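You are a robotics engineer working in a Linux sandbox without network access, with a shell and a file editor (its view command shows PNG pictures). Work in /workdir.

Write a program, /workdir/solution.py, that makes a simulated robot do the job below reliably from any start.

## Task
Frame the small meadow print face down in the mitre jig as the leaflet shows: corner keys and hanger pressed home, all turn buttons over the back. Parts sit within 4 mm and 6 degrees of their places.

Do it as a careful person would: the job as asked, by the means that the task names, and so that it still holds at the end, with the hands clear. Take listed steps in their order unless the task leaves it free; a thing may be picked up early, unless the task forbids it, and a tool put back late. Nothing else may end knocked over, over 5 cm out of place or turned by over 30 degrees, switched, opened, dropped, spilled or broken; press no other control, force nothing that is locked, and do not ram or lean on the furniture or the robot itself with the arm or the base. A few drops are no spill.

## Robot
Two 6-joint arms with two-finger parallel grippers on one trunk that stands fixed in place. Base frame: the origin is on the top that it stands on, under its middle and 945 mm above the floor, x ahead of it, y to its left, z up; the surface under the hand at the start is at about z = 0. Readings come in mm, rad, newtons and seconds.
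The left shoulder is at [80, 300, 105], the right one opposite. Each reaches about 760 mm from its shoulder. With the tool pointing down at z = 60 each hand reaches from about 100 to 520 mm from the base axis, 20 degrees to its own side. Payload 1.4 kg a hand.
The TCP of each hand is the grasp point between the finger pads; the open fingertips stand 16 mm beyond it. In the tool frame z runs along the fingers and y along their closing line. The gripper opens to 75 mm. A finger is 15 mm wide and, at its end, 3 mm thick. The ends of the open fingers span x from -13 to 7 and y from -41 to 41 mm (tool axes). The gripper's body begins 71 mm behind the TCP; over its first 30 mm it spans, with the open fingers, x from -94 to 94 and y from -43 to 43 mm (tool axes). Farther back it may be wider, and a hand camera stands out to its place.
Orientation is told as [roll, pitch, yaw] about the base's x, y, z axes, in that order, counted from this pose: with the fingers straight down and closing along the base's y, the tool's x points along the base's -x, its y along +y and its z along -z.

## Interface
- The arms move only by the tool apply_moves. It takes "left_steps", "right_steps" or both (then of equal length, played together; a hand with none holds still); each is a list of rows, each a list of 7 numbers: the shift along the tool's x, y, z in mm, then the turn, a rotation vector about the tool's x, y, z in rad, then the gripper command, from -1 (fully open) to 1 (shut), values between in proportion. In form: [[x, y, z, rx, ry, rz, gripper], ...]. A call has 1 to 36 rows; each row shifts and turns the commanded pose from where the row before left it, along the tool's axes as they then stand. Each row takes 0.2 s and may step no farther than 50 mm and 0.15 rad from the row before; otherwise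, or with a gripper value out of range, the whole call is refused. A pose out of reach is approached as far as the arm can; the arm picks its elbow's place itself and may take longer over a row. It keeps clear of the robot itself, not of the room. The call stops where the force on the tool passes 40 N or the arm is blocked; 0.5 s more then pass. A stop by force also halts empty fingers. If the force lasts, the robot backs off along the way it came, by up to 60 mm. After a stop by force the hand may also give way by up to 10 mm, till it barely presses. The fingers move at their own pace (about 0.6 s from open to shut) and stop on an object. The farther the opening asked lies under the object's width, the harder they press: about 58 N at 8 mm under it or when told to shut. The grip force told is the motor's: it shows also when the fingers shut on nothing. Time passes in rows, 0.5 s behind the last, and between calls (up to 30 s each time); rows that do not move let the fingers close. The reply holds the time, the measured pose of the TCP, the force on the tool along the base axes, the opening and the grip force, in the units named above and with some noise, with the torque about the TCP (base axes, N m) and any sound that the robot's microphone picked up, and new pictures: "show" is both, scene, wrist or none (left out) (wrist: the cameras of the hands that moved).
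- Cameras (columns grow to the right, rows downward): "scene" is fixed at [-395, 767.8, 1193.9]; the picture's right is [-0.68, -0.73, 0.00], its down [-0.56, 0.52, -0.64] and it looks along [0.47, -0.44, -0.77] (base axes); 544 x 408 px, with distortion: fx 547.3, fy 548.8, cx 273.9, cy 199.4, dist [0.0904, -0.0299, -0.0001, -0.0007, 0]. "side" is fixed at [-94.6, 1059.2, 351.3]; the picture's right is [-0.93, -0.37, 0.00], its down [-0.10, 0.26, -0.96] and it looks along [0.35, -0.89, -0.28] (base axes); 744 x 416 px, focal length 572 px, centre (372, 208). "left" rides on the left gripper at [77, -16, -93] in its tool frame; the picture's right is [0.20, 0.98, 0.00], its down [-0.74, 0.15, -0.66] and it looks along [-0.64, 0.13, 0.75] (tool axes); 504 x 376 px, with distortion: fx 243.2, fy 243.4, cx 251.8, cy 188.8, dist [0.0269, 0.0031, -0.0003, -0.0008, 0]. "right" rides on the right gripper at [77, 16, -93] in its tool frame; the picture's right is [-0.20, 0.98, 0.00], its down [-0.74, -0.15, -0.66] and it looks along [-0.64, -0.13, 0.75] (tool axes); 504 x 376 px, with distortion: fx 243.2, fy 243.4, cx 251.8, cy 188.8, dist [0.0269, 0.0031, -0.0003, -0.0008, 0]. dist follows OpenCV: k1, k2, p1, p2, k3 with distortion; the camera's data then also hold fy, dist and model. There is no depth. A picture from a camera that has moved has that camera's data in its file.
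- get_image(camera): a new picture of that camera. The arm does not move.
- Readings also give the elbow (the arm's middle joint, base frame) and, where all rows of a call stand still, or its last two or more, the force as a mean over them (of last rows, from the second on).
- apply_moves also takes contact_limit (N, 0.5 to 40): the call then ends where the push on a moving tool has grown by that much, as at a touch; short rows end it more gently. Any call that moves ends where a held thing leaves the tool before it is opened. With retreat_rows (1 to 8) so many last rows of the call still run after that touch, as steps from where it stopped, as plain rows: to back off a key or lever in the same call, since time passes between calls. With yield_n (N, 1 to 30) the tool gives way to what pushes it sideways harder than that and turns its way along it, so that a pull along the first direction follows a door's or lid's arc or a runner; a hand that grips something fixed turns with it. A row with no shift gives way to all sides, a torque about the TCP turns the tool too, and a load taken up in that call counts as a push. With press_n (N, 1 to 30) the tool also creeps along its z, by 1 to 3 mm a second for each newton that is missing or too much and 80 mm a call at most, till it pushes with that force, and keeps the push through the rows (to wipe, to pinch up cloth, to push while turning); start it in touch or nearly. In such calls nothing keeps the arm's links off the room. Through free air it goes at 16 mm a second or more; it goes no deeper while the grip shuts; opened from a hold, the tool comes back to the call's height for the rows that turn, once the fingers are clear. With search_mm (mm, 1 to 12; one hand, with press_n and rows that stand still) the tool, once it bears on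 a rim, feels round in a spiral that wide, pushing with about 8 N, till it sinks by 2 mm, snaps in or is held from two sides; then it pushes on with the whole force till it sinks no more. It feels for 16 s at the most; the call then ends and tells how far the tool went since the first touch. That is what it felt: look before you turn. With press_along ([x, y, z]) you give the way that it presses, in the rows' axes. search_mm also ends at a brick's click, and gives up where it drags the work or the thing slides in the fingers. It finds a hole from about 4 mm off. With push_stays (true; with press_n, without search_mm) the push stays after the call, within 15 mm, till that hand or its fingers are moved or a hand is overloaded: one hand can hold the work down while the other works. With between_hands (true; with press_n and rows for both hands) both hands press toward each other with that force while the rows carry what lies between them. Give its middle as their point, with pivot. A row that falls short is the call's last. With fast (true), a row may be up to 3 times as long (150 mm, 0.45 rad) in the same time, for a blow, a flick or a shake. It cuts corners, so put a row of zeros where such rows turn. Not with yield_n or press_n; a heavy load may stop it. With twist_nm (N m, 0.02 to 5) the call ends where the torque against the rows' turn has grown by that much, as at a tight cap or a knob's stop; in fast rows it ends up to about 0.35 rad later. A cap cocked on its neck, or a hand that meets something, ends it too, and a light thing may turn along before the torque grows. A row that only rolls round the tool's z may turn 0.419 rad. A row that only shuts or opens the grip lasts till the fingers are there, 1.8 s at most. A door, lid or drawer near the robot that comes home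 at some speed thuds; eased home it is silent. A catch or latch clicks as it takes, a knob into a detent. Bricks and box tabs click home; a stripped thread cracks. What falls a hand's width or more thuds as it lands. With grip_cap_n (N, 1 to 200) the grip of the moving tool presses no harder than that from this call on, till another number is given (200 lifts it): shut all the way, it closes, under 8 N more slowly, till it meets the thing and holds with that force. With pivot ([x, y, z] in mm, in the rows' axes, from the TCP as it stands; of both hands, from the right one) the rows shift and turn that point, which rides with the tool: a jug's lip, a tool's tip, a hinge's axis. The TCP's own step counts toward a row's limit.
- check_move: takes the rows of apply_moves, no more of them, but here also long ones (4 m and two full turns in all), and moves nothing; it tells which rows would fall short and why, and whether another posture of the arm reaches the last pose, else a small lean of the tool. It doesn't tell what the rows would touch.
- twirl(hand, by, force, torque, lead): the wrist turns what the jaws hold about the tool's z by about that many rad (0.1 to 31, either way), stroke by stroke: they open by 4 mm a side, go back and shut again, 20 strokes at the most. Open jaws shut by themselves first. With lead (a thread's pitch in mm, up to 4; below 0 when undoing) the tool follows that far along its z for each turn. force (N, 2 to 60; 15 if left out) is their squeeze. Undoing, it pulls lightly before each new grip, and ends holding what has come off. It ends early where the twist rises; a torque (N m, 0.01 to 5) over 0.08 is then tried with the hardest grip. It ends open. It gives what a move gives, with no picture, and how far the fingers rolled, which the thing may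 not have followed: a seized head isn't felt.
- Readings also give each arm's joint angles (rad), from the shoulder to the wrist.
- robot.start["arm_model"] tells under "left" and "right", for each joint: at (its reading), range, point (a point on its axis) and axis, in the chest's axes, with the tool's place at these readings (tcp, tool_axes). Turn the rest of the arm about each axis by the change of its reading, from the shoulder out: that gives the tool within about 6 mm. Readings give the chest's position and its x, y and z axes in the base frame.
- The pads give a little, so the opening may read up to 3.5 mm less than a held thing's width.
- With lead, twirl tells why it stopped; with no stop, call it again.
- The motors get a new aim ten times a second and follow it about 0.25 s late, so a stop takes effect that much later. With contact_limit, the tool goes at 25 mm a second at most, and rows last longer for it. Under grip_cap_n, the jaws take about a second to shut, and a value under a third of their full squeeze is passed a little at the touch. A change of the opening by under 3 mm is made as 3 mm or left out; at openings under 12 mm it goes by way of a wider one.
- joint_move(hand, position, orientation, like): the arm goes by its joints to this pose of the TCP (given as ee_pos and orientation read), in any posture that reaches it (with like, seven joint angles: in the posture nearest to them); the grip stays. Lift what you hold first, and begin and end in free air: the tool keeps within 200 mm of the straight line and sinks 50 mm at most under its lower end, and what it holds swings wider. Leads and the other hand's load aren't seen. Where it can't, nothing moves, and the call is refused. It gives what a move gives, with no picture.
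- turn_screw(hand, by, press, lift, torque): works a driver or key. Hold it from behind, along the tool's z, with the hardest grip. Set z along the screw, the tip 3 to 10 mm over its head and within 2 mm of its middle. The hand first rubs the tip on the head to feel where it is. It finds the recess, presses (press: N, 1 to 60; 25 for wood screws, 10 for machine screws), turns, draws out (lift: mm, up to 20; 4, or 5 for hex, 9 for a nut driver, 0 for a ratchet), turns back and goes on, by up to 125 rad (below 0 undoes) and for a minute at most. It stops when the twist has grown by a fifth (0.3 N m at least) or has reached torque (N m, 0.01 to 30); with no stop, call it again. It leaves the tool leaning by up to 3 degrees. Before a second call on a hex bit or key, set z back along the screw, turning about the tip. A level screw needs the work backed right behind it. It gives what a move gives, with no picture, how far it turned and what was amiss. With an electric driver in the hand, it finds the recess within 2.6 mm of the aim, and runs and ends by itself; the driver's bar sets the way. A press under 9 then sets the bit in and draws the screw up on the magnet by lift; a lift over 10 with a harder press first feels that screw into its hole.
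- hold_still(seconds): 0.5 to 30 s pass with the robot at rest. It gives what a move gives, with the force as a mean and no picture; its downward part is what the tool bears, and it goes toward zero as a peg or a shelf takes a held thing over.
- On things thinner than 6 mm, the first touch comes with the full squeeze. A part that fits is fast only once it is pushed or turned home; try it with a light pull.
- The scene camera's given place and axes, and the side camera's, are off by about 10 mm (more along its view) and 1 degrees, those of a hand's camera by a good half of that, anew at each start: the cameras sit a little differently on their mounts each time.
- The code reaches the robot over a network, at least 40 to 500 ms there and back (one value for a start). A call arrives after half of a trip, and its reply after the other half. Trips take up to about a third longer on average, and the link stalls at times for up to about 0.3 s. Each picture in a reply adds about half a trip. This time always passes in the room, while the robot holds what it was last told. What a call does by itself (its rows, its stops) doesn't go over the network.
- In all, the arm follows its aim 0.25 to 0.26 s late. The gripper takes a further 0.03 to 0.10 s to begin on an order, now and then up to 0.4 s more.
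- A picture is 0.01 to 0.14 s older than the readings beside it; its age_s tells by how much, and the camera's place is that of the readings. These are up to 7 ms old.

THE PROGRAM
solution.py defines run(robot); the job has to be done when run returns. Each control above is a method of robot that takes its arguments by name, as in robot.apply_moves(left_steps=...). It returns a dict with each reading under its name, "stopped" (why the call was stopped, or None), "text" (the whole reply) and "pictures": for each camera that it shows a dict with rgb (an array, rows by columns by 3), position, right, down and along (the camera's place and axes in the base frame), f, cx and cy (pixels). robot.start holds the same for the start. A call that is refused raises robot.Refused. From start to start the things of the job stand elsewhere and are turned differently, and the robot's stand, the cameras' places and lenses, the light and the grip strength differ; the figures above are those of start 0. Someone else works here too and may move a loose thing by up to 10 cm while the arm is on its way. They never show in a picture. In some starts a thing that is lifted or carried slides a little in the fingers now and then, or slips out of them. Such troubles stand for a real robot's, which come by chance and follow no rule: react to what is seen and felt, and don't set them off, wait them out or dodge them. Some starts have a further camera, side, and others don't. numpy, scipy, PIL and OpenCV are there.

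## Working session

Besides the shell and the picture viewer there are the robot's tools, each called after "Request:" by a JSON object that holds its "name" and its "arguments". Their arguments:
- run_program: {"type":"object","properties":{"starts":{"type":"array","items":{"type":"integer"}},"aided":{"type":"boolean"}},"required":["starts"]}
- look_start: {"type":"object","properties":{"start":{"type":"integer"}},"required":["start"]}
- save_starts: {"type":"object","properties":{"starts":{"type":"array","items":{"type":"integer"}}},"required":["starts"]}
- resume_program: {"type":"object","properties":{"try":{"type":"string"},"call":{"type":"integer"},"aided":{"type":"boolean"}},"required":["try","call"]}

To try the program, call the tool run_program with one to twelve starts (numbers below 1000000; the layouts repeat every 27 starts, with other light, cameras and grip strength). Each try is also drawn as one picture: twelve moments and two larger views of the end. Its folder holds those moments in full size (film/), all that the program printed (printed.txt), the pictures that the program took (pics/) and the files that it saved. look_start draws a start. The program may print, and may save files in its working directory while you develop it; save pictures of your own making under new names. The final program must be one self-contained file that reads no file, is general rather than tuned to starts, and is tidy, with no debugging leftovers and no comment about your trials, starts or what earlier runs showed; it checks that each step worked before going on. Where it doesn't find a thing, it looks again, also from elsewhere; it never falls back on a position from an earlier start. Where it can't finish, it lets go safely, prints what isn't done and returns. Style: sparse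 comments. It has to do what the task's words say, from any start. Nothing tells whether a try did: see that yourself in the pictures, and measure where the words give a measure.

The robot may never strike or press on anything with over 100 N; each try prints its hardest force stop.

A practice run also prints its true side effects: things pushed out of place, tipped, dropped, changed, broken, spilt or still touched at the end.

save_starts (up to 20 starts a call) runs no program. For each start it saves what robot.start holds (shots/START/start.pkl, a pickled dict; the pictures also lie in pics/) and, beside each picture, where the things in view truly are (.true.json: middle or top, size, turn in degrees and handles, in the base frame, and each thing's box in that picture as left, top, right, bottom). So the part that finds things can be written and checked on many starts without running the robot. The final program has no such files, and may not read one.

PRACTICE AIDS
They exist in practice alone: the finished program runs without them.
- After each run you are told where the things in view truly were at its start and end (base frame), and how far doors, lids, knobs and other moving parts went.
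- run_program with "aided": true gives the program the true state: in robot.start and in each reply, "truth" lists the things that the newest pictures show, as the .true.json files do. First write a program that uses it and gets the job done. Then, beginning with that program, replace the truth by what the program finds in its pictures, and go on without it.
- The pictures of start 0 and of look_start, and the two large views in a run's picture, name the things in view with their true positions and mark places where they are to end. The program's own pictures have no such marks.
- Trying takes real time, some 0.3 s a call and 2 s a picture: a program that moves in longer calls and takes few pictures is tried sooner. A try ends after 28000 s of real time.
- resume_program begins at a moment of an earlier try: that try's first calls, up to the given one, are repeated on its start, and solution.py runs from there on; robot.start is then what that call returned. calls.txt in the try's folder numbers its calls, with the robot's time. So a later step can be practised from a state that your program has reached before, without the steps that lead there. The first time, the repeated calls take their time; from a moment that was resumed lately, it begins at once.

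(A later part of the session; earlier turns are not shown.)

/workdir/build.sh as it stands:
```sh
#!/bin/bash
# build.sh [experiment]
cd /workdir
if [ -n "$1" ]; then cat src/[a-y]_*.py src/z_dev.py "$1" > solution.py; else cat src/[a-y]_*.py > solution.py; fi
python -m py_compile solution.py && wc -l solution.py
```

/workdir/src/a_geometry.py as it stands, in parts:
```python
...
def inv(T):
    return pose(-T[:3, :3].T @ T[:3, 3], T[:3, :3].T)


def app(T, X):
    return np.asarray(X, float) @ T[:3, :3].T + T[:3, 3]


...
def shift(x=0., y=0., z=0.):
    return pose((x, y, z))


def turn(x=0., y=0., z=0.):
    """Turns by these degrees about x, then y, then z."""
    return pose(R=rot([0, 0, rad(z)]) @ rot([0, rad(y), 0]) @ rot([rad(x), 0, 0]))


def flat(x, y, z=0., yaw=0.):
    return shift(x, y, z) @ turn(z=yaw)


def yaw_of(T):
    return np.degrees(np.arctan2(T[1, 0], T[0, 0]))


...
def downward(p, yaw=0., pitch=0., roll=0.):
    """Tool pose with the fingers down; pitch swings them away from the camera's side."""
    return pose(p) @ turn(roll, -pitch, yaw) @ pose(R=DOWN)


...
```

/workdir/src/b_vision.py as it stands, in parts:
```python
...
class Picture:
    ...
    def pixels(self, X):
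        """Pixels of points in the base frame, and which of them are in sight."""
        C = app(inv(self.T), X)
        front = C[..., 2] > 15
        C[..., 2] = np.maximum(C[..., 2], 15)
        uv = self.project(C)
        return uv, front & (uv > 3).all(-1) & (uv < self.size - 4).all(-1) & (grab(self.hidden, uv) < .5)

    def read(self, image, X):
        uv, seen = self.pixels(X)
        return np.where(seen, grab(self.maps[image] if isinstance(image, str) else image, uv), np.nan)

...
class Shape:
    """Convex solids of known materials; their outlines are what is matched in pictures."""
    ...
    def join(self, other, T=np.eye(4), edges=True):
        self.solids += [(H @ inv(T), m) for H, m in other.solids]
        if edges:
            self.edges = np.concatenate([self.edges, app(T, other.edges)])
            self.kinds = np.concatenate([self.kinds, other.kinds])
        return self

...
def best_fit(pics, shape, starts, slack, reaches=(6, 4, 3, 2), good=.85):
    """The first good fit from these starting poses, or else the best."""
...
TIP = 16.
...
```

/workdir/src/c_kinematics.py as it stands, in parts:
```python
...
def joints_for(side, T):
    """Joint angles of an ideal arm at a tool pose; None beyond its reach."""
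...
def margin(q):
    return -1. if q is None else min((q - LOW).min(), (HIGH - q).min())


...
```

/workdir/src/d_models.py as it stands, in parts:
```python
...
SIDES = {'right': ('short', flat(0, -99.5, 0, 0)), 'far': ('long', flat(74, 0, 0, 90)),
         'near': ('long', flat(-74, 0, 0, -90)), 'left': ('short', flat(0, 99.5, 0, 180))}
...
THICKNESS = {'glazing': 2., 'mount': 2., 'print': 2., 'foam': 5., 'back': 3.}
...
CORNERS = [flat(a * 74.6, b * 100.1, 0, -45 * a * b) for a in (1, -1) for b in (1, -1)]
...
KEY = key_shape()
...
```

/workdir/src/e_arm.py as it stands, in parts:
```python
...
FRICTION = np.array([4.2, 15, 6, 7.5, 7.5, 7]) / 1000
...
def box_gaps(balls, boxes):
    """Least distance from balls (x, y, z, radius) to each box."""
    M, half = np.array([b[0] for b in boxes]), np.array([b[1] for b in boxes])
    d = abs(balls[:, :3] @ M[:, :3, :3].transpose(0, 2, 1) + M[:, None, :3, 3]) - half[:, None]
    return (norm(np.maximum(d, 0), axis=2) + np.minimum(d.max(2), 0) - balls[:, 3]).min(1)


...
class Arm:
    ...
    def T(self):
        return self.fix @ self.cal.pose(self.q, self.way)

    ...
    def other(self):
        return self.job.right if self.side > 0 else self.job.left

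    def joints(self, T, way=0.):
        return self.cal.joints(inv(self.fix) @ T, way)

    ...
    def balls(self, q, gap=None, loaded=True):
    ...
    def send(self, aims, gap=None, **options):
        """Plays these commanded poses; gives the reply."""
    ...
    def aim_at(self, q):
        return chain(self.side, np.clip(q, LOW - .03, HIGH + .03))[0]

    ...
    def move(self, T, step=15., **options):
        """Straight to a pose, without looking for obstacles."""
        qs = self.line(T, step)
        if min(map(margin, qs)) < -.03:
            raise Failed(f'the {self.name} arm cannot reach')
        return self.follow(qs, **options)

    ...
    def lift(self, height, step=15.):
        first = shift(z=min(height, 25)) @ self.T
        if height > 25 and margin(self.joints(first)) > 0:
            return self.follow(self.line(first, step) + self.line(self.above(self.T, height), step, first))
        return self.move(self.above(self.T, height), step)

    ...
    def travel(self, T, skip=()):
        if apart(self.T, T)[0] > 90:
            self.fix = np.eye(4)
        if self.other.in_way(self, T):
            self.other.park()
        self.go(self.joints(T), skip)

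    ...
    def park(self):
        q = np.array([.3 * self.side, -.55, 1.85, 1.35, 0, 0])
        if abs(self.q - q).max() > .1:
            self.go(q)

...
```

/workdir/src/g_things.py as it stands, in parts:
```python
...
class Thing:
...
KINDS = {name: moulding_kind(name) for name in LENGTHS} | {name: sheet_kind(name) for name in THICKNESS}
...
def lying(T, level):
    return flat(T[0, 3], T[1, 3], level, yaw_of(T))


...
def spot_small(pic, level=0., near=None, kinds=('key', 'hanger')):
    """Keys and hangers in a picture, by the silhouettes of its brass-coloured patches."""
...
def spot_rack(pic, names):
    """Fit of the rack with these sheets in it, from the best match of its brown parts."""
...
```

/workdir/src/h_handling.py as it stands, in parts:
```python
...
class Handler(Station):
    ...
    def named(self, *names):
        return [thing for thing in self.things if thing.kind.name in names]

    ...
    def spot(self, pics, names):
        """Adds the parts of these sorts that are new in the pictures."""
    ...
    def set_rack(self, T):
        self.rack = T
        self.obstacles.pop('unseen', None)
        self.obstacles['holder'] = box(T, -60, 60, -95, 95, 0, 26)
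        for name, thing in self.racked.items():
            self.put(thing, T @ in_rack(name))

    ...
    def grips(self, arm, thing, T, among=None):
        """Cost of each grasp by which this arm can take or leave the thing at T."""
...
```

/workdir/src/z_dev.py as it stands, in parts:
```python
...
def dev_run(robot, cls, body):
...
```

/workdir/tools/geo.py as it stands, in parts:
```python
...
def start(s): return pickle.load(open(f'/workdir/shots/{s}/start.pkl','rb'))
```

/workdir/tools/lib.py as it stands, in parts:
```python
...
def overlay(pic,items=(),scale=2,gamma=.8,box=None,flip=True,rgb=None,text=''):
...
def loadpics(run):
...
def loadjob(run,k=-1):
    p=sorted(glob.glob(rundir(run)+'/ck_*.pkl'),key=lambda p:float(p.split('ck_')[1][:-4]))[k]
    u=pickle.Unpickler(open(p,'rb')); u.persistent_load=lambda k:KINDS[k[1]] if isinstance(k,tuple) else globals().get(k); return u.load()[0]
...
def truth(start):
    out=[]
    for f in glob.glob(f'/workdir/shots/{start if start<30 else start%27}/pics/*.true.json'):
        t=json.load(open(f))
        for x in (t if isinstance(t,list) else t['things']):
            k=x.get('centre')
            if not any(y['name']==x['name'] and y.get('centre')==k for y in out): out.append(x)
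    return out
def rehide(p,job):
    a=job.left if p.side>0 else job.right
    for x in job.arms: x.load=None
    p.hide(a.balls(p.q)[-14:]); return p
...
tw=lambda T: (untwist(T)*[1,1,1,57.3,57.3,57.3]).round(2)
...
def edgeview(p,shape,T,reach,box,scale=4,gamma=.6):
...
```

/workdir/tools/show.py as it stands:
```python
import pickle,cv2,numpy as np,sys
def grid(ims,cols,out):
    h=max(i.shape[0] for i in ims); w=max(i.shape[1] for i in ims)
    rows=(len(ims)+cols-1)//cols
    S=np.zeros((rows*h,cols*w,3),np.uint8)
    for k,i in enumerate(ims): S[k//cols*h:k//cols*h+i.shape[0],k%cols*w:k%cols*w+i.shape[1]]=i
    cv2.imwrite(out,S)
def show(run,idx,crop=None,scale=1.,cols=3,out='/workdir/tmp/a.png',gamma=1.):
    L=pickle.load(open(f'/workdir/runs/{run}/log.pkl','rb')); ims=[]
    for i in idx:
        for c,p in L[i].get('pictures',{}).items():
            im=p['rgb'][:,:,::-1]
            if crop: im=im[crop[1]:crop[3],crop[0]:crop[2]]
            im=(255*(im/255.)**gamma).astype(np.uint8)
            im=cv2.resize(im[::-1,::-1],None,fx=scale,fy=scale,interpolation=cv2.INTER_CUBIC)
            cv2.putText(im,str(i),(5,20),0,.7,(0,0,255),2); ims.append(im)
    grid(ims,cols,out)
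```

View /workdir/tmp/a.png

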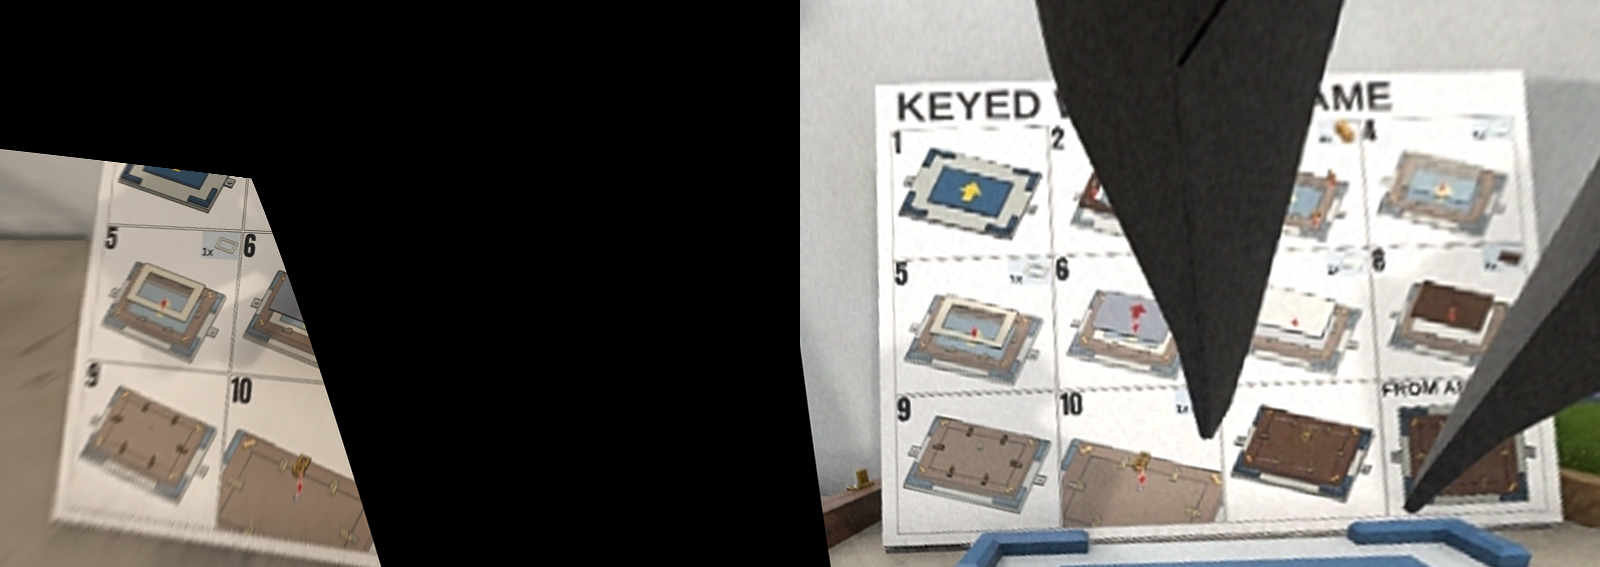

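```bash
cd /workdir && cat > tmp/t.py <<'E'
exec(open('/workdir/tools/lib.py').read())
for s in (1,3,7,0,2):
    print(s,[(x['name'],np.round(x.get('centre') or x.get('top'))[:2].tolist(),x.get('yaw')) for x in truth(s)])
job=loadjob('024_start1'); print(job.jig[:3,3])
for arm in job.arms:
  for c in CORNERS:
    t=Thing(KINDS['key'],job.jig@c@shift(z=16))
    print(arm.name,t.T[:3,3],{i:round(float(v),1) for i,v in job.grips(arm,t,t.T).items()})
t=Thing(KINDS['key'],flat(177,-503,0,178)); print(job.grips(job.right,t,t.T))
E
python tmp/t.py
```

```text
1 [('long walnut moulding', [264.0, 86.0], 8.0), ('short walnut moulding', [497.0, 304.0], 8.0), ('long walnut moulding', [309.0, 456.0], 13.0), ('short walnut moulding', [319.0, 229.0], -5.0), ('acrylic glazing', [478.0, -410.0], 15.0), ('window mount', [496.0, -479.0], 15.0), ('small meadow print', [468.0, -375.0], 15.0), ('foam filler sheet', [487.0, -446.0], 15.0), ('hardboard back', [506.0, -517.0], 15.0), ('dovetail key', [177.0, -503.0], 178.0), ('dovetail key', [217.0, -246.0], 38.0), ('dovetail key', [262.0, -472.0], 22.0), ('dovetail key', [285.0, -312.0], 165.0), ('press-on hanger', [350.0, -568.0], -145.0), ('sixth turn button', [329.0, 230.0], None), ('third turn button', [507.0, 307.0], None)]
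3 [('long walnut moulding', [334.0, 416.0], -10.0), ('short walnut moulding', [303.0, 492.0], 3.0), ('long walnut moulding', [348.0, 594.0], -27.0), ('short walnut moulding', [252.0, 339.0], -178.0), ('acrylic glazing', [436.0, -223.0], 0.0), ('window mount', [436.0, -295.0], 0.0), ('small meadow print', [436.0, -187.0], 0.0), ('foam filler sheet', [436.0, -260.0], 0.0), ('hardboard back', [435.0, -334.0], 0.0), ('dovetail key', [383.0, -390.0], -86.0), ('dovetail key', [333.0, -74.0], -151.0), ('dovetail key', [196.0, -358.0], -151.0), ('dovetail key', [404.0, -50.0], 144.0), ('press-on hanger', [152.0, -269.0], -74.0), ('second turn button', [383.0, 409.0], None), ('first turn button', [305.0, 423.0], None)]
7 [('long walnut moulding', [499.0, 367.0], -4.0), ('short walnut moulding', [485.0, 456.0], 15.0), ('long walnut moulding', [390.0, 604.0], 0.0), ('short walnut moulding', [176.0, 458.0], 159.0), ('acrylic glazing', [507.0, -185.0], -3.0), ('window mount', [504.0, -259.0], -3.0), ('small meadow print', [510.0, -151.0], -3.0), ('foam filler sheet', [506.0, -224.0], -3.0), ('hardboard back', [502.0, -298.0], -3.0), ('dovetail key', [375.0, -236.0], -85.0), ('dovetail key', [258.0, -115.0], -38.0), ('dovetail key', [103.0, -151.0], -64.0), ('dovetail key', [337.0, -305.0], -58.0), ('press-on hanger', [306.0, -352.0], -94.0), ('first turn button', [470.0, 371.0], None), ('second turn button', [549.0, 366.0], None)]
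0 [('long walnut moulding', [353.0, 373.0], -3.0), ('short walnut moulding', [117.0, 434.0], -170.0), ('long walnut moulding', [257.0, 590.0], 18.0), ('short walnut moulding', [236.0, 303.0], -171.0), ('acrylic glazing', [468.0, -185.0], -4.0), ('window mount', [462.0, -256.0], -4.0), ('small meadow print', [470.0, -149.0], -4.0), ('foam filler sheet', [465.0, -222.0], -4.0), ('hardboard back', [459.0, -296.0], -4.0), ('dovetail key', [119.0, 3.0], 127.0), ('dovetail key', [128.0, -182.0], 106.0), ('dovetail key', [328.0, -236.0], -19.0), ('dovetail key', [249.0, -56.0], -85.0), ('press-on hanger', [384.0, -360.0], -82.0), ('second turn button', [403.0, 373.0], None), ('first turn button', [324.0, 377.0], None)]
2 [('long walnut moulding', [313.0, 233.0], -6.0), ('short walnut moulding', [356.0, 306.0], -1.0), ('long walnut moulding', [399.0, 440.0], -30.0), ('short walnut moulding', [250.0, 127.0], 10.0), ('acrylic glazing', [464.0, -398.0], 18.0), ('window mount', [485.0, -467.0], 18.0), ('small meadow print', [453.0, -364.0], 18.0), ('foam filler sheet', [475.0, -434.0], 18.0), ('hardboard back', [497.0, -504.0], 18.0), ('dovetail key', [335.0, -472.0], -69.0), ('dovetail key', [248.0, -455.0], 114.0), ('dovetail key', [111.0, -184.0], 1.0), ('dovetail key', [391.0, -238.0], 142.0), ('press-on hanger', [118.0, -528.0], 91.0), ('third turn button', [367.0, 308.0], None), ('second turn button', [362.0, 231.0], None)]
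[300.25 -85.1   12.  ]
left [375.04  14.85  28.  ] {0: 2.1, 1: 3.1, 2: 4.3, 3: 5.9, 4: 3.1, 5: 2.1, 6: 3.0, 7: 4.5, 8: 8.8, 9: 3.1}
left [ 374.65 -185.35   28.  ] {8: 5.0}
left [225.84  15.14  28.  ] {5: 2.2, 6: 3.2, 7: 4.3, 8: 5.5, 9: 4.0}
left [ 225.45 -185.06   28.  ] {4: 3.7, 8: 4.9}
right [375.04  14.85  28.  ] {1: 2.7, 2: 3.7, 3: 5.0}
right [ 374.65 -185.35   28.  ] {4: 3.7, 6: 3.5, 7: 4.6, 8: 5.8}
right [225.84  15.14  28.  ] {0: 1.9, 1: 2.8, 2: 4.0, 3: 5.2, 4: 3.1, 5: 2.2, 6: 3.9, 9: 2.9}
right [ 225.45 -185.06   28.  ] {0: 2.2, 1: 3.1, 2: 4.1, 4: 3.2}
{0: np.float64(1.3334411982731105), 1: np.float64(2.4353425368449546), 2: np.float64(3.800020048306822), 3: np.float64(5.3439644540169455), 4: np.float64(2.255628742396203)}
```

```bash
cd /workdir && cat > tmp/t.py <<'E'
exec(open('/workdir/tools/lib.py').read())
job=loadjob('024_start1'); P=loadpics('024_start1')
fit=spot_rack(P[44],THICKNESS); print(fit.T[:3,3],yaw_of(fit.T),fit.share)
job.racked={name: Thing(KINDS[name], None) for name in THICKNESS}
job.set_rack(lying(fit.T,0))
for i in (45,46,47):
    p=rehide(P[i],job)
    job.spot([p],['key','hanger'])
    print(i,P[i].side,[(t.kind.name,t.T[:3,3],round(t.score,1),round(yaw_of(t.T))) for t in spot_small(p)])
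print([(t.kind.name,t.T[:3,3],round(t.score,1)) for t in job.named('key','hanger')])
job=loadjob('024_start3'); P=loadpics('024_start3')
pics=[rehide(P[i],job) for i in (20,21)]
job.spot(pics,['short','long'])
for t in job.things:
    print(t.kind.name,t.T[:3,3],yaw_of(t.T),[job.grips(a,t,t.T) for a in job.arms])
t=job.named('short')[0]
for n,(k,slot) in SIDES.items():
    t=job.named(k)[0]
    print(n,[{i:round(float(v),1) for i,v in job.grips(a,t,job.jig@slot).items()} for a in job.arms])
grid([overlay(p,[(t.kind.shape,t.T) for t in job.things],1.5) for p in pics],2,'/workdir/tmp/a.png')
E
rm -f tmp/a.png; python tmp/t.py
```

```text
[ 487.45 -443.57   -1.64] 14.849406633428702 0.9014778325123153
45 -1 [('hanger', array([ 344.68, -559.15,    0.  ]), 9.4, -56)]
46 -1 [('key', array([232.68, -57.15,   0.  ]), 3.6, 84)]
47 -1 [('key', array([ 283.57, -312.64,    0.  ]), 3.3, 129), ('key', array([ 216.36, -245.77,    0.  ]), 3.9, 172), ('key', array([ 261.1 , -471.58,    0.  ]), 4.2, 156)]
[('hanger', array([ 344.68, -559.15,    0.  ]), 9.4), ('key', array([232.68, -57.15,   0.  ]), 3.6), ('key', array([ 283.57, -312.64,    0.  ]), 3.3), ('key', array([ 216.36, -245.77,    0.  ]), 3.9), ('key', array([ 261.1 , -471.58,    0.  ]), 4.2)]
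short [253.48 337.36   0.  ] -177.78334177878108 [{5: 1.25, 6: 1.9846938775510203, 9: np.float64(1.7992011717834298), 15: 2.35, 19: np.float64(2.8788890701885803), 25: 2.35, 26: 3.0846938775510204, 27: 5.538775510204082, 28: np.float64(10.974596235148256), 29: np.float64(2.935466389793995), 39: np.float64(3.772290242337559), 45: 3.25, 46: 3.9846938775510203, 47: 6.438775510204081, 48: np.float64(11.552712348091136), 49: np.float64(3.881155830427712)}, {}]
long [347.39 594.15   0.  ] -26.4094972079468 [{0: np.float64(1.5502756898682222), 1: np.float64(1.9964926744722091), 2: 4.438775510204081, 3: 9.41326530612245, 4: np.float64(3.347403936402103), 5: np.float64(1.4400472145459342), 6: np.float64(2.7339350955231767), 9: np.float64(1.7771160695290447), 10: np.float64(2.807494625644322), 11: np.float64(3.11258922314144), 12: 5.538775510204082, 13: 10.513265306122449, 15: np.float64(2.7549582444574128), 16: np.float64(4.713403987222123), 19: np.float64(2.9957593611441737), 20: np.float64(2.5554753003551074), 21: np.float64(3.0884425339267496), 22: 5.538775510204082, 23: 10.513265306122449, 24: np.float64(3.658435065340007), 25: np.float64(2.404926953160788), 26: np.float64(3.5144132593885984), 29: 2.860204081632653, 30: np.float64(3.9379384743567303), 31: np.float64(4.033666248567705), 32: 6.438775510204081, 33: 11.41326530612245, 35: np.float64(3.953442342480299), 36: np.float64(8.278563352107835), 39: np.float64(4.038947039829361), 40: np.float64(3.402821875971407), 41: np.float64(3.986742962001279), 42: 6.438775510204081, 43: 11.41326530612245, 44: np.float64(4.283503781396513), 45: np.float64(3.2869425901853258), 46: np.float64(4.306514483130367), 47: np.float64(9.528325107029044), 49: 3.760204081632653}, {}]
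long [333.83 415.5    0.  ] -10.596724902680792 [{0: 1.25, 1: 1.9846938775510203, 2: 4.438775510204081, 3: 9.41326530612245, 4: np.float64(2.0735010725606933), 10: 2.35, 11: 3.0846938775510204, 12: 5.538775510204082, 13: 10.513265306122449, 14: np.float64(3.4210851050310334), 20: 2.35, 21: 3.0846938775510204, 22: 5.538775510204082, 23: 10.513265306122449, 24: np.float64(3.0396932108701473), 30: 3.25, 31: 3.9846938775510203, 32: 6.438775510204081, 33: 11.41326530612245, 34: np.float64(4.758442403500995), 40: 3.25, 41: 3.9846938775510203, 42: 6.438775510204081, 43: 11.41326530612245, 44: np.float64(3.8696125051470127)}, {}]
short [303.21 490.69   0.  ] 3.2964021981963176 [{0: 1.25, 1: 1.9846938775510203, 2: 4.438775510204081, 3: 9.41326530612245, 4: np.float64(2.1636905904085593), 10: 2.35, 11: 3.0846938775510204, 12: 5.538775510204082, 13: 10.513265306122449, 14: np.float64(3.6152242858095667), 20: 2.35, 21: 3.0846938775510204, 22: 5.538775510204082, 23: 10.513265306122449, 24: np.float64(3.090892039286984), 30: np.float64(3.261025360434675), 31: 3.9846938775510203, 32: 6.438775510204081, 33: 11.41326530612245, 34: np.float64(5.26753077959609), 40: 3.25, 41: 3.9846938775510203, 42: 6.438775510204081, 43: 11.41326530612245, 44: np.float64(3.9043499914272357)}, {}]
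right [{}, {}]
far [{0: 3.5, 4: 2.4, 5: 1.4, 6: 2.0, 7: 4.4, 8: 9.4, 9: 2.9, 10: 3.2, 14: 3.1, 15: 2.4, 16: 3.1, 17: 5.5, 18: 10.5, 19: 3.5, 24: 4.4, 25: 2.6, 26: 3.1, 27: 5.5, 28: 10.5, 29: 5.7, 30: 3.7, 31: 6.6, 34: 3.9, 35: 3.3, 36: 4.0, 37: 6.4, 38: 11.4, 39: 4.2, 44: 9.1, 45: 3.6, 46: 4.0, 47: 6.4, 48: 11.4}, {2: 4.5, 12: 5.6, 13: 10.5, 33: 11.4}]
near [{0: 1.2, 1: 2.0, 2: 4.4, 3: 9.4, 4: 1.9, 10: 2.4, 11: 3.1, 12: 5.5, 13: 10.5, 14: 3.1, 20: 2.4, 21: 3.1, 22: 5.5, 23: 10.5, 24: 2.9, 30: 3.2, 31: 4.0, 32: 6.4, 33: 11.4, 40: 3.2, 41: 4.0, 42: 6.4, 43: 11.4, 44: 3.8, 49: 5.2}, {5: 7.3, 6: 2.0, 7: 4.4, 8: 9.8, 15: 2.9, 16: 3.1, 17: 7.6, 18: 15.5, 26: 3.1, 27: 5.5, 28: 10.5, 35: 3.4, 36: 5.7, 37: 10.5, 46: 4.0, 47: 6.4, 48: 11.4}]
left [{5: 1.2, 6: 2.0, 7: 4.4, 8: 9.4, 9: 2.1, 15: 2.4, 16: 3.1, 17: 5.5, 18: 10.5, 19: 3.1, 25: 2.4, 26: 3.1, 27: 5.5, 28: 10.5, 29: 3.3, 35: 4.7, 36: 5.4, 37: 7.6, 38: 12.5, 39: 4.5, 45: 4.2, 46: 4.4, 47: 6.5, 48: 11.4, 49: 5.3}, {}]
```

View /workdir/tmp/a.png

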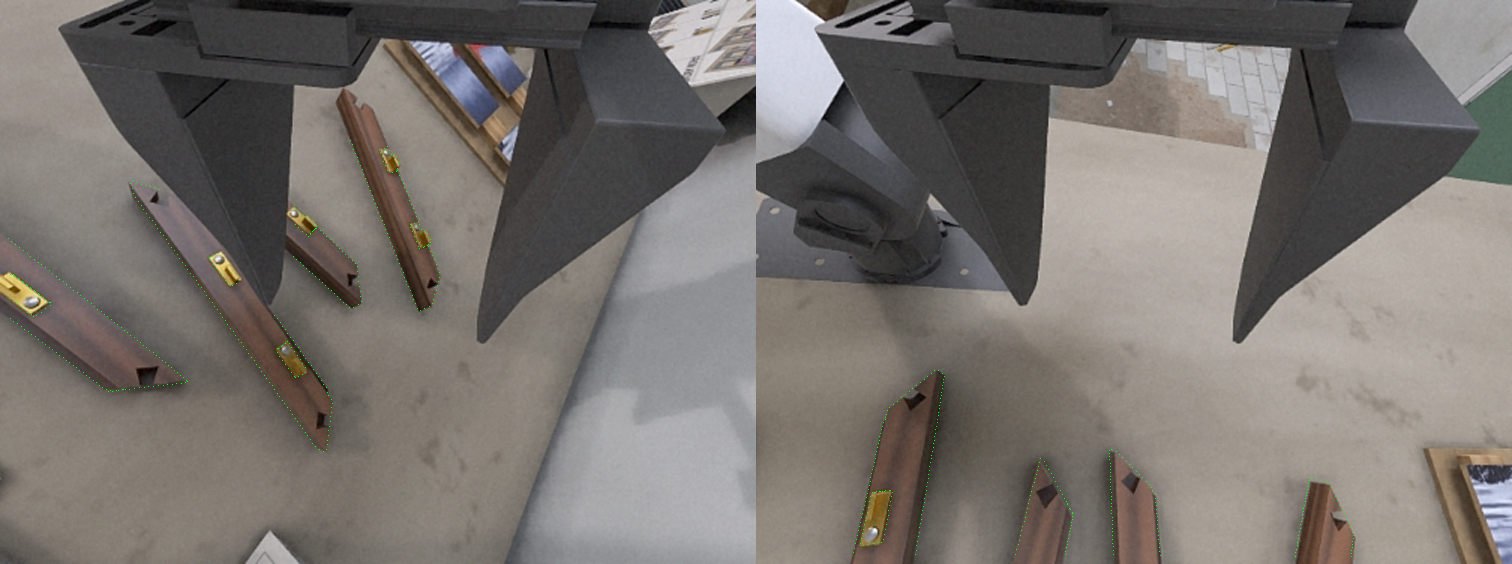

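```bash
cd /workdir && cat > tmp/t.py <<'E'
exec(open('/workdir/tools/lib.py').read())
for run in '024_start3','024_start7','024_start2':
    job=loadjob(run,0); print(run,job.jig[:3,3])
    K=KINDS['short']; T=job.jig@SIDES['right'][1]
    for arm in job.arms:
        for i,(c,G) in enumerate(K.grasps[:10]):
            q=arm.joints(T@G)
            if margin(q)>-.1:
                B=arm.balls(q,36); g={k:box_gaps(B,[b])[0] for k,b in job.obstacles.items() if isinstance(k,str) and k not in('low','bench','plate','jig')}
                k=min(g,key=g.get); print(arm.name,i,round(margin(q),2),q,k,round(g[k],1), B[box_gaps(B[:1],[job.obstacles[k]]).argmin()]*0+B[np.argmin([box_gaps(b[None],[job.obstacles[k]])[0] for b in B])])
E
python tmp/t.py
python - <<'E'
exec(open('/workdir/tools/lib.py').read())
import collections
R=collections.defaultdict(list)
for s in range(27):
    if s==22: continue
    t=truth(s); Jy=None
    g=[x for x in t if x['name']=='foam filler sheet']; p=[x for x in t if x['name']=='small meadow print']
    st=pickle.load(open(f'/workdir/shots/{s}/start.pkl','rb'))
    print(s,[ (np.round(x['centre'][:2]).tolist(),x['yaw']) for x in g+p], sorted(set(x['name'] for x in t if not any(w in x['name'] for w in ('moulding','key','button','glazing','mount','print','foam','back','hanger')))))
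E
```

```text
024_start3 [300.05 114.07  12.  ]
left 0 0.29 [-0.77  0.59  1.41  1.21 -0.   -0.77] unseen -3.2 [308.04 -10.71 124.78  24.  ]
left 1 0.49 [-0.84  0.44  1.61  1.01  0.15 -0.83] unseen -3.4 [287.53 -10.93 125.05  24.  ]
left 2 0.69 [-0.92  0.31  1.81  0.81  0.34 -0.88] unseen -3.6 [265.94 -11.18 120.59  24.  ]
left 3 0.92 [-1.04  0.21  2.02  0.57  0.58 -0.92] unseen -3.9 [243.21 -11.44 109.54  24.  ]
left 4 0.1 [-0.72  0.73  1.2   1.4  -0.12 -0.71] unseen -3.0 [324.91 -10.56 123.32  24.  ]
right 0 0.39 [ 0.88  0.58  1.39  1.11 -0.04  0.87] unseen -2.6 [308.18 -10.15 123.38  24.  ]
right 1 0.57 [ 0.95  0.44  1.58  0.93 -0.21  0.94] unseen -2.5 [287.62 -10.05 123.81  24.  ]
right 2 0.74 [ 1.04  0.32  1.75  0.76 -0.41  1.  ] unseen -2.4 [294.92  -9.96 133.1   24.  ]
right 3 0.84 [ 1.16  0.24  1.93  0.56 -0.66  1.05] unseen -2.4 [267.62  -9.94 129.16  24.  ]
right 4 0.22 [0.82 0.71 1.21 1.28 0.09 0.81] unseen -2.7 [325.06 -10.23 121.76  24.  ]
right 5 -0.06 [ 1.06  0.38  1.68  1.01 -0.04 -2.09] unseen -2.8 [228.72 -10.39 122.85  24.  ]
right 9 0.02 [ 1.14  0.31  1.81  0.87 -0.2  -2.01] unseen -2.7 [244.25 -10.23 115.51  24.  ]
024_start7 [299.83 114.86  12.  ]
left 0 0.37 [-0.79  0.54  1.47  1.13 -0.01 -0.81] unseen 17.2 [307.67 -10.02 123.32  24.  ]
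left 1 0.55 [-0.87  0.39  1.66  0.95  0.15 -0.87] unseen 17.0 [287.28 -10.29 123.73  24.  ]
left 2 0.74 [-0.96  0.27  1.84  0.76  0.34 -0.93] unseen 16.7 [265.77 -10.59 119.43  24.  ]
left 3 0.91 [-1.08  0.18  2.03  0.54  0.59 -0.98] unseen 16.4 [243.09 -10.85 108.57  24.  ]
left 4 0.19 [-0.74  0.68  1.28  1.31 -0.13 -0.75] unseen 17.5 [324.43  -9.81 121.78  24.  ]
left 9 -0.05 [-1.05  0.25  1.9   0.88  0.14  2.08] unseen 17.4 [244.07  -9.87 115.45  24.  ]
right 0 0.39 [0.85 0.58 1.39 1.11 0.01 0.84] unseen 17.9 [308.01  -9.4  122.05  24.  ]
right 1 0.57 [ 0.93  0.44  1.58  0.93 -0.15  0.9 ] unseen 18.0 [287.52  -9.27 122.63  24.  ]
right 2 0.74 [ 1.02  0.33  1.76  0.76 -0.36  0.96] unseen 18.1 [294.87  -9.16 132.11  24.  ]
right 3 0.89 [ 1.13  0.24  1.94  0.56 -0.61  1.01] unseen 18.1 [267.59  -9.12 128.35  24.  ]
right 4 0.22 [0.8  0.72 1.21 1.28 0.14 0.78] unseen 17.8 [324.83  -9.5  120.33  24.  ]
right 5 -0.09 [ 1.03  0.38  1.69  1.02  0.01 -2.12] unseen 17.9 [228.33  -9.42 121.91  24.  ]
right 9 -0.02 [ 1.11  0.32  1.82  0.87 -0.15 -2.05] unseen 18.0 [243.9   -9.28 114.54  24.  ]
024_start2 [300.61 -84.47  12.  ]
left 3 0.19 [-1.27  1.01  0.69  1.17  0.66 -1.15] unseen 18.1 [ 243.06 -209.44  111.39   24.  ]
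right 0 0.47 [0.36 0.2  1.95 1.03 0.   0.41] unseen 18.6 [ 372.23 -209.01  123.24   24.  ]
right 1 0.67 [ 0.41  0.01  2.14  0.83 -0.08  0.45] unseen 18.8 [ 350.36 -208.87  136.92   24.  ]
right 2 0.61 [ 0.48 -0.18  2.34  0.62 -0.19  0.5 ] unseen 19.0 [ 295.29 -208.59  132.57   24.  ]
right 3 0.37 [ 0.59 -0.39  2.58  0.37 -0.36  0.53] unseen 19.2 [ 268.06 -208.37  128.72   24.  ]
right 4 0.3 [0.33 0.37 1.78 1.2  0.06 0.37] unseen 18.5 [ 388.07 -209.12  110.59   24.  ]
0 [([465.0, -222.0], -4.0), ([470.0, -149.0], -4.0)] []
1 [([487.0, -446.0], 15.0), ([468.0, -375.0], 15.0)] []
2 [([475.0, -434.0], 18.0), ([453.0, -364.0], 18.0)] []
3 [([436.0, -260.0], 0.0), ([436.0, -187.0], 0.0)] []
4 [([440.0, -422.0], 0.0), ([440.0, -349.0], 0.0)] []
5 [([448.0, -423.0], -4.0), ([453.0, -350.0], -4.0)] []
6 [([404.0, -416.0], -11.0), ([418.0, -344.0], -11.0)] []
7 [([506.0, -224.0], -3.0), ([510.0, -151.0], -3.0)] []
8 [([419.0, -426.0], -3.0), ([423.0, -353.0], -3.0)] []
9 [([460.0, -418.0], -6.0), ([468.0, -345.0], -6.0)] []
10 [([468.0, -240.0], 0.0), ([468.0, -167.0], 0.0)] ['slotted sheet holder']
11 [([399.0, -217.0], 5.0), ([393.0, -144.0], 5.0)] []
12 [([480.0, -215.0], 6.0), ([473.0, -142.0], 6.0)] []
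13 [([424.0, -435.0], -5.0), ([431.0, -360.0], -5.0)] []
14 [([447.0, -215.0], 2.0), ([445.0, -142.0], 2.0)] ['slotted sheet holder']
15 [([482.0, -448.0], 13.0), ([466.0, -376.0], 13.0)] []
16 [([469.0, -254.0], -2.0), ([472.0, -181.0], -2.0)] []
17 [([411.0, -421.0], -5.0), ([418.0, -347.0], -5.0)] []
18 [([404.0, -239.0], 1.0), ([403.0, -167.0], 1.0)] ['slotted sheet holder']
19 [([426.0, -436.0], 12.0), ([411.0, -364.0], 12.0)] []
20 [([489.0, -417.0], 1.0), ([488.0, -343.0], 1.0)] []
21 [([484.0, -417.0], -5.0), ([491.0, -344.0], -5.0)] []
23 [([483.0, -217.0], 1.0), ([482.0, -145.0], 1.0)] []
24 [([384.0, -485.0], -17.0), ([405.0, -414.0], -17.0)] []
25 [([458.0, -455.0], -21.0), ([484.0, -386.0], -21.0)] []
26 [([470.0, -248.0], -21.0), ([497.0, -180.0], -21.0)] []
```

```bash
cd /workdir && cat > tmp/t.py <<'E'
exec(open('/workdir/tools/lib.py').read())
P=loadpics('024_start7'); p=P[56]; job=loadjob('024_start7')
G=KINDS['key'].grasps[7][1]; tool=p.T@inv(p.mount); T=tool@inv(G); hand=G
pads = T @ flat(*app(hand, (0, 0, TIP - 4)), yaw_of(hand @ turn(z=90)) + 90)
shape = Shape().join(KEY, inv(pads) @ T)
fit = best_fit([p], shape, [pads], [2, .2, .8, .2, .6, .2], good=.9); print(fit.share,fit.count,tw(inv(pads)@fit.T))
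starts = [pads @ shift(x) @ turn(y=a) for a in (0, -10, 10, -20, 20) for x in (0, -6, 6, -12, 12)]
slid = best_fit([p], shape, starts, [5, .2, 4, .2, 8, .2], (16, 11, 7, 5, 3, 2)); print(slid.share,slid.count,tw(inv(pads)@slid.T))
c=p.pixels(app(T,[(0,0,8)]))[0][0].astype(int); b=[c[0]-40,c[1]-35,c[0]+40,c[1]+35]
m=overlay(p,scale=6,rgb=p.maps['brass'][...,None]*[255,255,0]+p.hidden[...,None]*[0,0,150],box=b)
grid([edgeview(p,shape,fit.T,3,b,6),edgeview(p,shape,slid.T,3,b,6),m],3,'/workdir/tmp/a.png')
E
rm -f tmp/a.png; python tmp/t.py
```

```text
0.5789473684210527 11 [ 0.6  -0.03  0.05 -0.   -0.01 -0.  ]
0.8095238095238095 17 [ 3.    0.08 -3.67  0.02 28.19  0.01]
```

View /workdir/tmp/a.png

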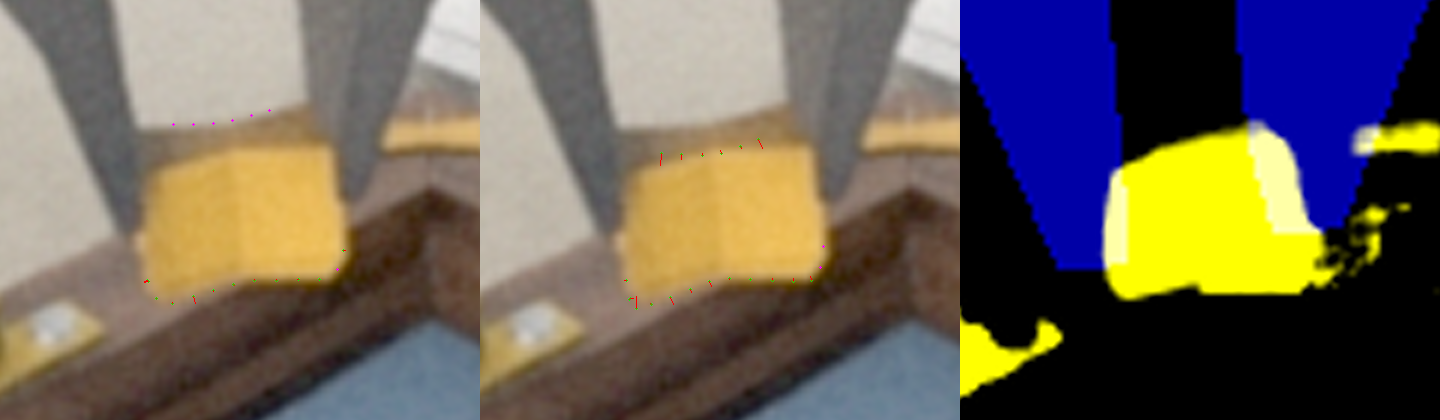

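```bash
cd /workdir && cat > dev/x7.py <<'E'
def body(job):
    data=[]; rng=np.random.default_rng(int(abs(job.reply['left_ee_pos'][0])*10))
    for arm in job.arms: arm.lift(50)
    for arm in job.arms: arm.park()
    for arm,places in ((job.right,[(225,-185,60,0),(375,-185,45,10),(225,15,45,0),(375,15,45,15)]),(job.left,[(375,215,-45,0),(300,15,-45,0)])):
        job.obstacles.pop('unseen',None)
        arm.other.park()
        for x,y,h,p in places:
            arm.gap=20
            arm.travel(downward((x,y,150),h,p)); arm.move(downward((x,y,90),h,p))
            sign=rng.choice([-1,1],6)
            for k in range(24):
                q0=arm.q.copy(); a0=joints_for(arm.side,arm.aim)
                sign=sign*np.where(rng.random(6)<.3,-1,1); used=rng.random(6)<.75
                dq=sign*rng.uniform(.001,.005,6); lag=arm.lag()
                lag=np.where(used,sign*np.clip(lag*sign,.8*FRICTION,FRICTION+.02)+dq,lag)
                n=(1,2,4)[k%3]
                arm.send([arm.aim_at(arm.q+arm.droop+lag)]*n)
                data.append((arm.side,x,y,n,q0,a0,joints_for(arm.side,arm.aim),arm.q.copy(),arm.droop.copy(),arm.force,job.reply[arm.name+'_joint angles']))
    pickle.dump(data,open('steps.pkl','wb'))
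def run(robot): dev_run(robot, Framer, body)
E
./build.sh dev/x7.py
```

```text
1952 solution.py
```

Request:
{"name": "run_program", "arguments": {"starts": [1,5], "aided": true}}

```text
start 1: the program ran to its end; ended at 70 s after 58 calls; force stops 0; side effects: none; picture: runs/025_start1/film.png
truly, at the start (base frame, mm): long walnut moulding middle [264.0, 86.0, 11.0], turned 8.0 degrees; short walnut moulding middle [497.0, 304.0, 11.0], turned 8.0 degrees; long walnut moulding middle [309.0, 456.0, 11.0], turned 13.0 degrees; short walnut moulding middle [319.0, 229.0, 11.0], turned -5.0 degrees; acrylic glazing middle [478.0, -410.0, 70.0], turned 15.0 degrees; window mount middle [496.0, -479.0, 70.0], turned 15.0 degrees; small meadow print middle [468.0, -375.0, 70.0], turned 15.0 degrees; foam filler sheet middle [487.0, -446.0, 70.0], turned 15.0 degrees; hardboard back middle [506.0, -517.0, 70.0], turned 15.0 degrees; dovetail key middle [177.0, -503.0, 8.0], turned 178.0 degrees; dovetail key middle [217.0, -246.0, 8.0], turned 38.0 degrees; dovetail key middle [262.0, -472.0, 8.0], turned 22.0 degrees; dovetail key middle [285.0, -312.0, 8.0], turned 165.0 degrees; press-on hanger middle [350.0, -568.0, 5.0], turned -145.0 degrees; sixth turn button middle [329.0, 230.0, 26.0], turned to 0.0 degrees (shut 0.0, open 110.0); third turn button middle [507.0, 307.0, 26.0], turned to 0.0 degrees (shut 0.0, open 110.0)
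truly, at the end (base frame, mm): long walnut moulding middle [264.0, 86.0, 11.0], turned 8.0 degrees; short walnut moulding middle [497.0, 304.0, 11.0], turned 8.0 degrees; long walnut moulding middle [309.0, 456.0, 11.0], turned 13.0 degrees; short walnut moulding middle [319.0, 229.0, 11.0], turned -5.0 degrees; acrylic glazing middle [478.0, -410.0, 70.0], turned 15.0 degrees; window mount middle [496.0, -479.0, 70.0], turned 15.0 degrees; small meadow print middle [468.0, -375.0, 70.0], turned 15.0 degrees; foam filler sheet middle [487.0, -446.0, 70.0], turned 15.0 degrees; hardboard back middle [506.0, -517.0, 70.0], turned 15.0 degrees; dovetail key middle [177.0, -503.0, 8.0], turned 178.0 degrees; dovetail key middle [217.0, -246.0, 8.0], turned 38.0 degrees; dovetail key middle [262.0, -472.0, 8.0], turned 22.0 degrees; dovetail key middle [285.0, -312.0, 8.0], turned 165.0 degrees; press-on hanger middle [350.0, -568.0, 5.0], turned -145.0 degrees; walnut frame leaflet middle [524.0, -43.0, 133.0], turned -87.0 degrees; fourth turn button middle [280.0, 451.0, 26.0], turned to 0.0 degrees (shut 0.0, open 110.0)
truly, parts that move: sixth turn button turns from 0 (shut) to 110 (open) degrees: 0 at the start, 0 to 0 on the way, 0 at the end; third turn button turns from 0 (shut) to 110 (open) degrees: 0 at the start, 0 to 0 on the way, 0 at the end; fourth turn button turns from 0 (shut) to 110 (open) degrees: 0 at the start, 0 to 0 on the way, 0 at the end
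<run_path>.Failed: the right arm has no room at its goal

start 5: the program ran to its end; ended at 68 s after 58 calls; force stops 0; side effects: none; picture: runs/025_start5/film.png
truly, at the start (base frame, mm): long walnut moulding middle [408.0, 188.0, 11.0], turned -6.0 degrees; short walnut moulding middle [117.0, 103.0, 11.0], turned 174.0 degrees; long walnut moulding middle [394.0, 398.0, 11.0], turned 19.0 degrees; short walnut moulding middle [323.0, 276.0, 11.0], turned -178.0 degrees; acrylic glazing middle [450.0, -386.0, 70.0], turned -4.0 degrees; window mount middle [445.0, -458.0, 70.0], turned -4.0 degrees; small meadow print middle [453.0, -350.0, 70.0], turned -4.0 degrees; foam filler sheet middle [448.0, -423.0, 70.0], turned -4.0 degrees; hardboard back middle [442.0, -497.0, 70.0], turned -4.0 degrees; dovetail key middle [151.0, -534.0, 8.0], turned -5.0 degrees; dovetail key middle [371.0, -556.0, 8.0], turned 15.0 degrees; dovetail key middle [345.0, -274.0, 8.0], turned -63.0 degrees; dovetail key middle [174.0, -475.0, 8.0], turned -60.0 degrees; press-on hanger middle [279.0, -469.0, 5.0], turned 3.0 degrees; sixth turn button middle [313.0, 274.0, 26.0], turned to 0.0 degrees (shut 0.0, open 110.0); fourth turn button middle [366.0, 390.0, 26.0], turned to 0.0 degrees (shut 0.0, open 110.0)
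truly, at the end (base frame, mm): long walnut moulding middle [408.0, 188.0, 11.0], turned -6.0 degrees; short walnut moulding middle [117.0, 103.0, 11.0], turned 174.0 degrees; long walnut moulding middle [394.0, 398.0, 11.0], turned 19.0 degrees; short walnut moulding middle [323.0, 276.0, 11.0], turned -178.0 degrees; acrylic glazing middle [450.0, -386.0, 70.0], turned -4.0 degrees; window mount middle [445.0, -458.0, 70.0], turned -4.0 degrees; small meadow print middle [453.0, -350.0, 70.0], turned -4.0 degrees; foam filler sheet middle [448.0, -423.0, 70.0], turned -4.0 degrees; hardboard back middle [442.0, -497.0, 70.0], turned -4.0 degrees; dovetail key middle [151.0, -534.0, 8.0], turned -5.0 degrees; dovetail key middle [371.0, -556.0, 8.0], turned 15.0 degrees; dovetail key middle [345.0, -274.0, 8.0], turned -63.0 degrees; dovetail key middle [174.0, -475.0, 8.0], turned -60.0 degrees; press-on hanger middle [279.0, -469.0, 5.0], turned 3.0 degrees; walnut frame leaflet middle [523.0, -90.0, 133.0], turned -93.0 degrees; sixth turn button middle [313.0, 274.0, 26.0], turned to 0.0 degrees (shut 0.0, open 110.0)
truly, parts that move: sixth turn button turns from 0 (shut) to 110 (open) degrees: 0 at the start, 0 to 0 on the way, 0 at the end; fourth turn button turns from 0 (shut) to 110 (open) degrees: 0 at the start, 0 to 0 on the way, 0 at the end
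<run_path>.Failed: the right arm has no room at its goal
```

```bash
cd /workdir && sed -i "s/job.obstacles.pop('unseen',None)/job.obstacles.pop('unseen',None); job.obstacles.pop('leaflet',None)/; s/(375,/(345,/g" dev/x7.py && ./build.sh dev/x7.py
```

```text
1952 solution.py
```

Request:
{"name": "run_program", "arguments": {"starts": [5]}}

```text
start 5: the program ran to its end; ended at 67 s after 58 calls; force stops 0; side effects: none; picture: runs/026_start5/film.png
truly, at the start (base frame, mm): long walnut moulding middle [408.0, 188.0, 11.0], turned -6.0 degrees; short walnut moulding middle [117.0, 103.0, 11.0], turned 174.0 degrees; long walnut moulding middle [394.0, 398.0, 11.0], turned 19.0 degrees; short walnut moulding middle [323.0, 276.0, 11.0], turned -178.0 degrees; acrylic glazing middle [450.0, -386.0, 70.0], turned -4.0 degrees; window mount middle [445.0, -458.0, 70.0], turned -4.0 degrees; small meadow print middle [453.0, -350.0, 70.0], turned -4.0 degrees; foam filler sheet middle [448.0, -423.0, 70.0], turned -4.0 degrees; hardboard back middle [442.0, -497.0, 70.0], turned -4.0 degrees; dovetail key middle [151.0, -534.0, 8.0], turned -5.0 degrees; dovetail key middle [371.0, -556.0, 8.0], turned 15.0 degrees; dovetail key middle [345.0, -274.0, 8.0], turned -63.0 degrees; dovetail key middle [174.0, -475.0, 8.0], turned -60.0 degrees; press-on hanger middle [279.0, -469.0, 5.0], turned 3.0 degrees; sixth turn button middle [313.0, 274.0, 26.0], turned to 0.0 degrees (shut 0.0, open 110.0); fourth turn button middle [366.0, 390.0, 26.0], turned to 0.0 degrees (shut 0.0, open 110.0)
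truly, at the end (base frame, mm): long walnut moulding middle [408.0, 188.0, 11.0], turned -6.0 degrees; short walnut moulding middle [117.0, 103.0, 11.0], turned 174.0 degrees; long walnut moulding middle [394.0, 398.0, 11.0], turned 19.0 degrees; short walnut moulding middle [323.0, 276.0, 11.0], turned -178.0 degrees; acrylic glazing middle [450.0, -386.0, 70.0], turned -4.0 degrees; window mount middle [445.0, -458.0, 70.0], turned -4.0 degrees; small meadow print middle [453.0, -350.0, 70.0], turned -4.0 degrees; foam filler sheet middle [448.0, -423.0, 70.0], turned -4.0 degrees; hardboard back middle [442.0, -497.0, 70.0], turned -4.0 degrees; dovetail key middle [151.0, -534.0, 8.0], turned -5.0 degrees; dovetail key middle [371.0, -556.0, 8.0], turned 15.0 degrees; dovetail key middle [345.0, -274.0, 8.0], turned -63.0 degrees; dovetail key middle [174.0, -475.0, 8.0], turned -60.0 degrees; press-on hanger middle [279.0, -469.0, 5.0], turned 3.0 degrees; walnut frame leaflet middle [523.0, -90.0, 133.0], turned -93.0 degrees; sixth turn button middle [313.0, 274.0, 26.0], turned to 0.0 degrees (shut 0.0, open 110.0)
truly, parts that move: sixth turn button turns from 0 (shut) to 110 (open) degrees: 0 at the start, 0 to 0 on the way, 0 at the end; fourth turn button turns from 0 (shut) to 110 (open) degrees: 0 at the start, 0 to 0 on the way, 0 at the end
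<run_path>.Failed: the right arm has no room at its goal
```

```bash
cd /workdir && sed -i "s/(345,-185,45,10)/(345,-185,20,10)/; s/(345,15,45,15)/(345,15,45,25)/; s/(345,215,-45,0)/(345,215,-20,10)/; s/(300,15,-45,0)/(300,15,-45,15)/; s/(225,15,45,0)/(225,15,45,10)/; s/(225,-185,60,0)/(225,-185,60,10)/" dev/x7.py && python - <<'E'
exec(open('/workdir/tools/lib.py').read())
for side,pl in ((-1,[(225,-185,60,10),(345,-185,20,10),(225,15,45,10),(345,15,45,25)]),(1,[(345,215,-20,10),(300,15,-45,15)])):
    for x,y,h,p in pl: print([round(margin(joints_for(side,downward((x,y,z),h,p))),2) for z in (150,120,90)])
E
./build.sh dev/x7.py
```

```text
[np.float64(0.19), np.float64(0.31), np.float64(0.43)]
[np.float64(0.23), np.float64(0.35), np.float64(0.47)]
[np.float64(0.18), np.float64(0.3), np.float64(0.42)]
[np.float64(0.47), np.float64(0.59), np.float64(0.71)]
[np.float64(0.24), np.float64(0.36), np.float64(0.48)]
[np.float64(0.28), np.float64(0.4), np.float64(0.52)]
1952 solution.py
```

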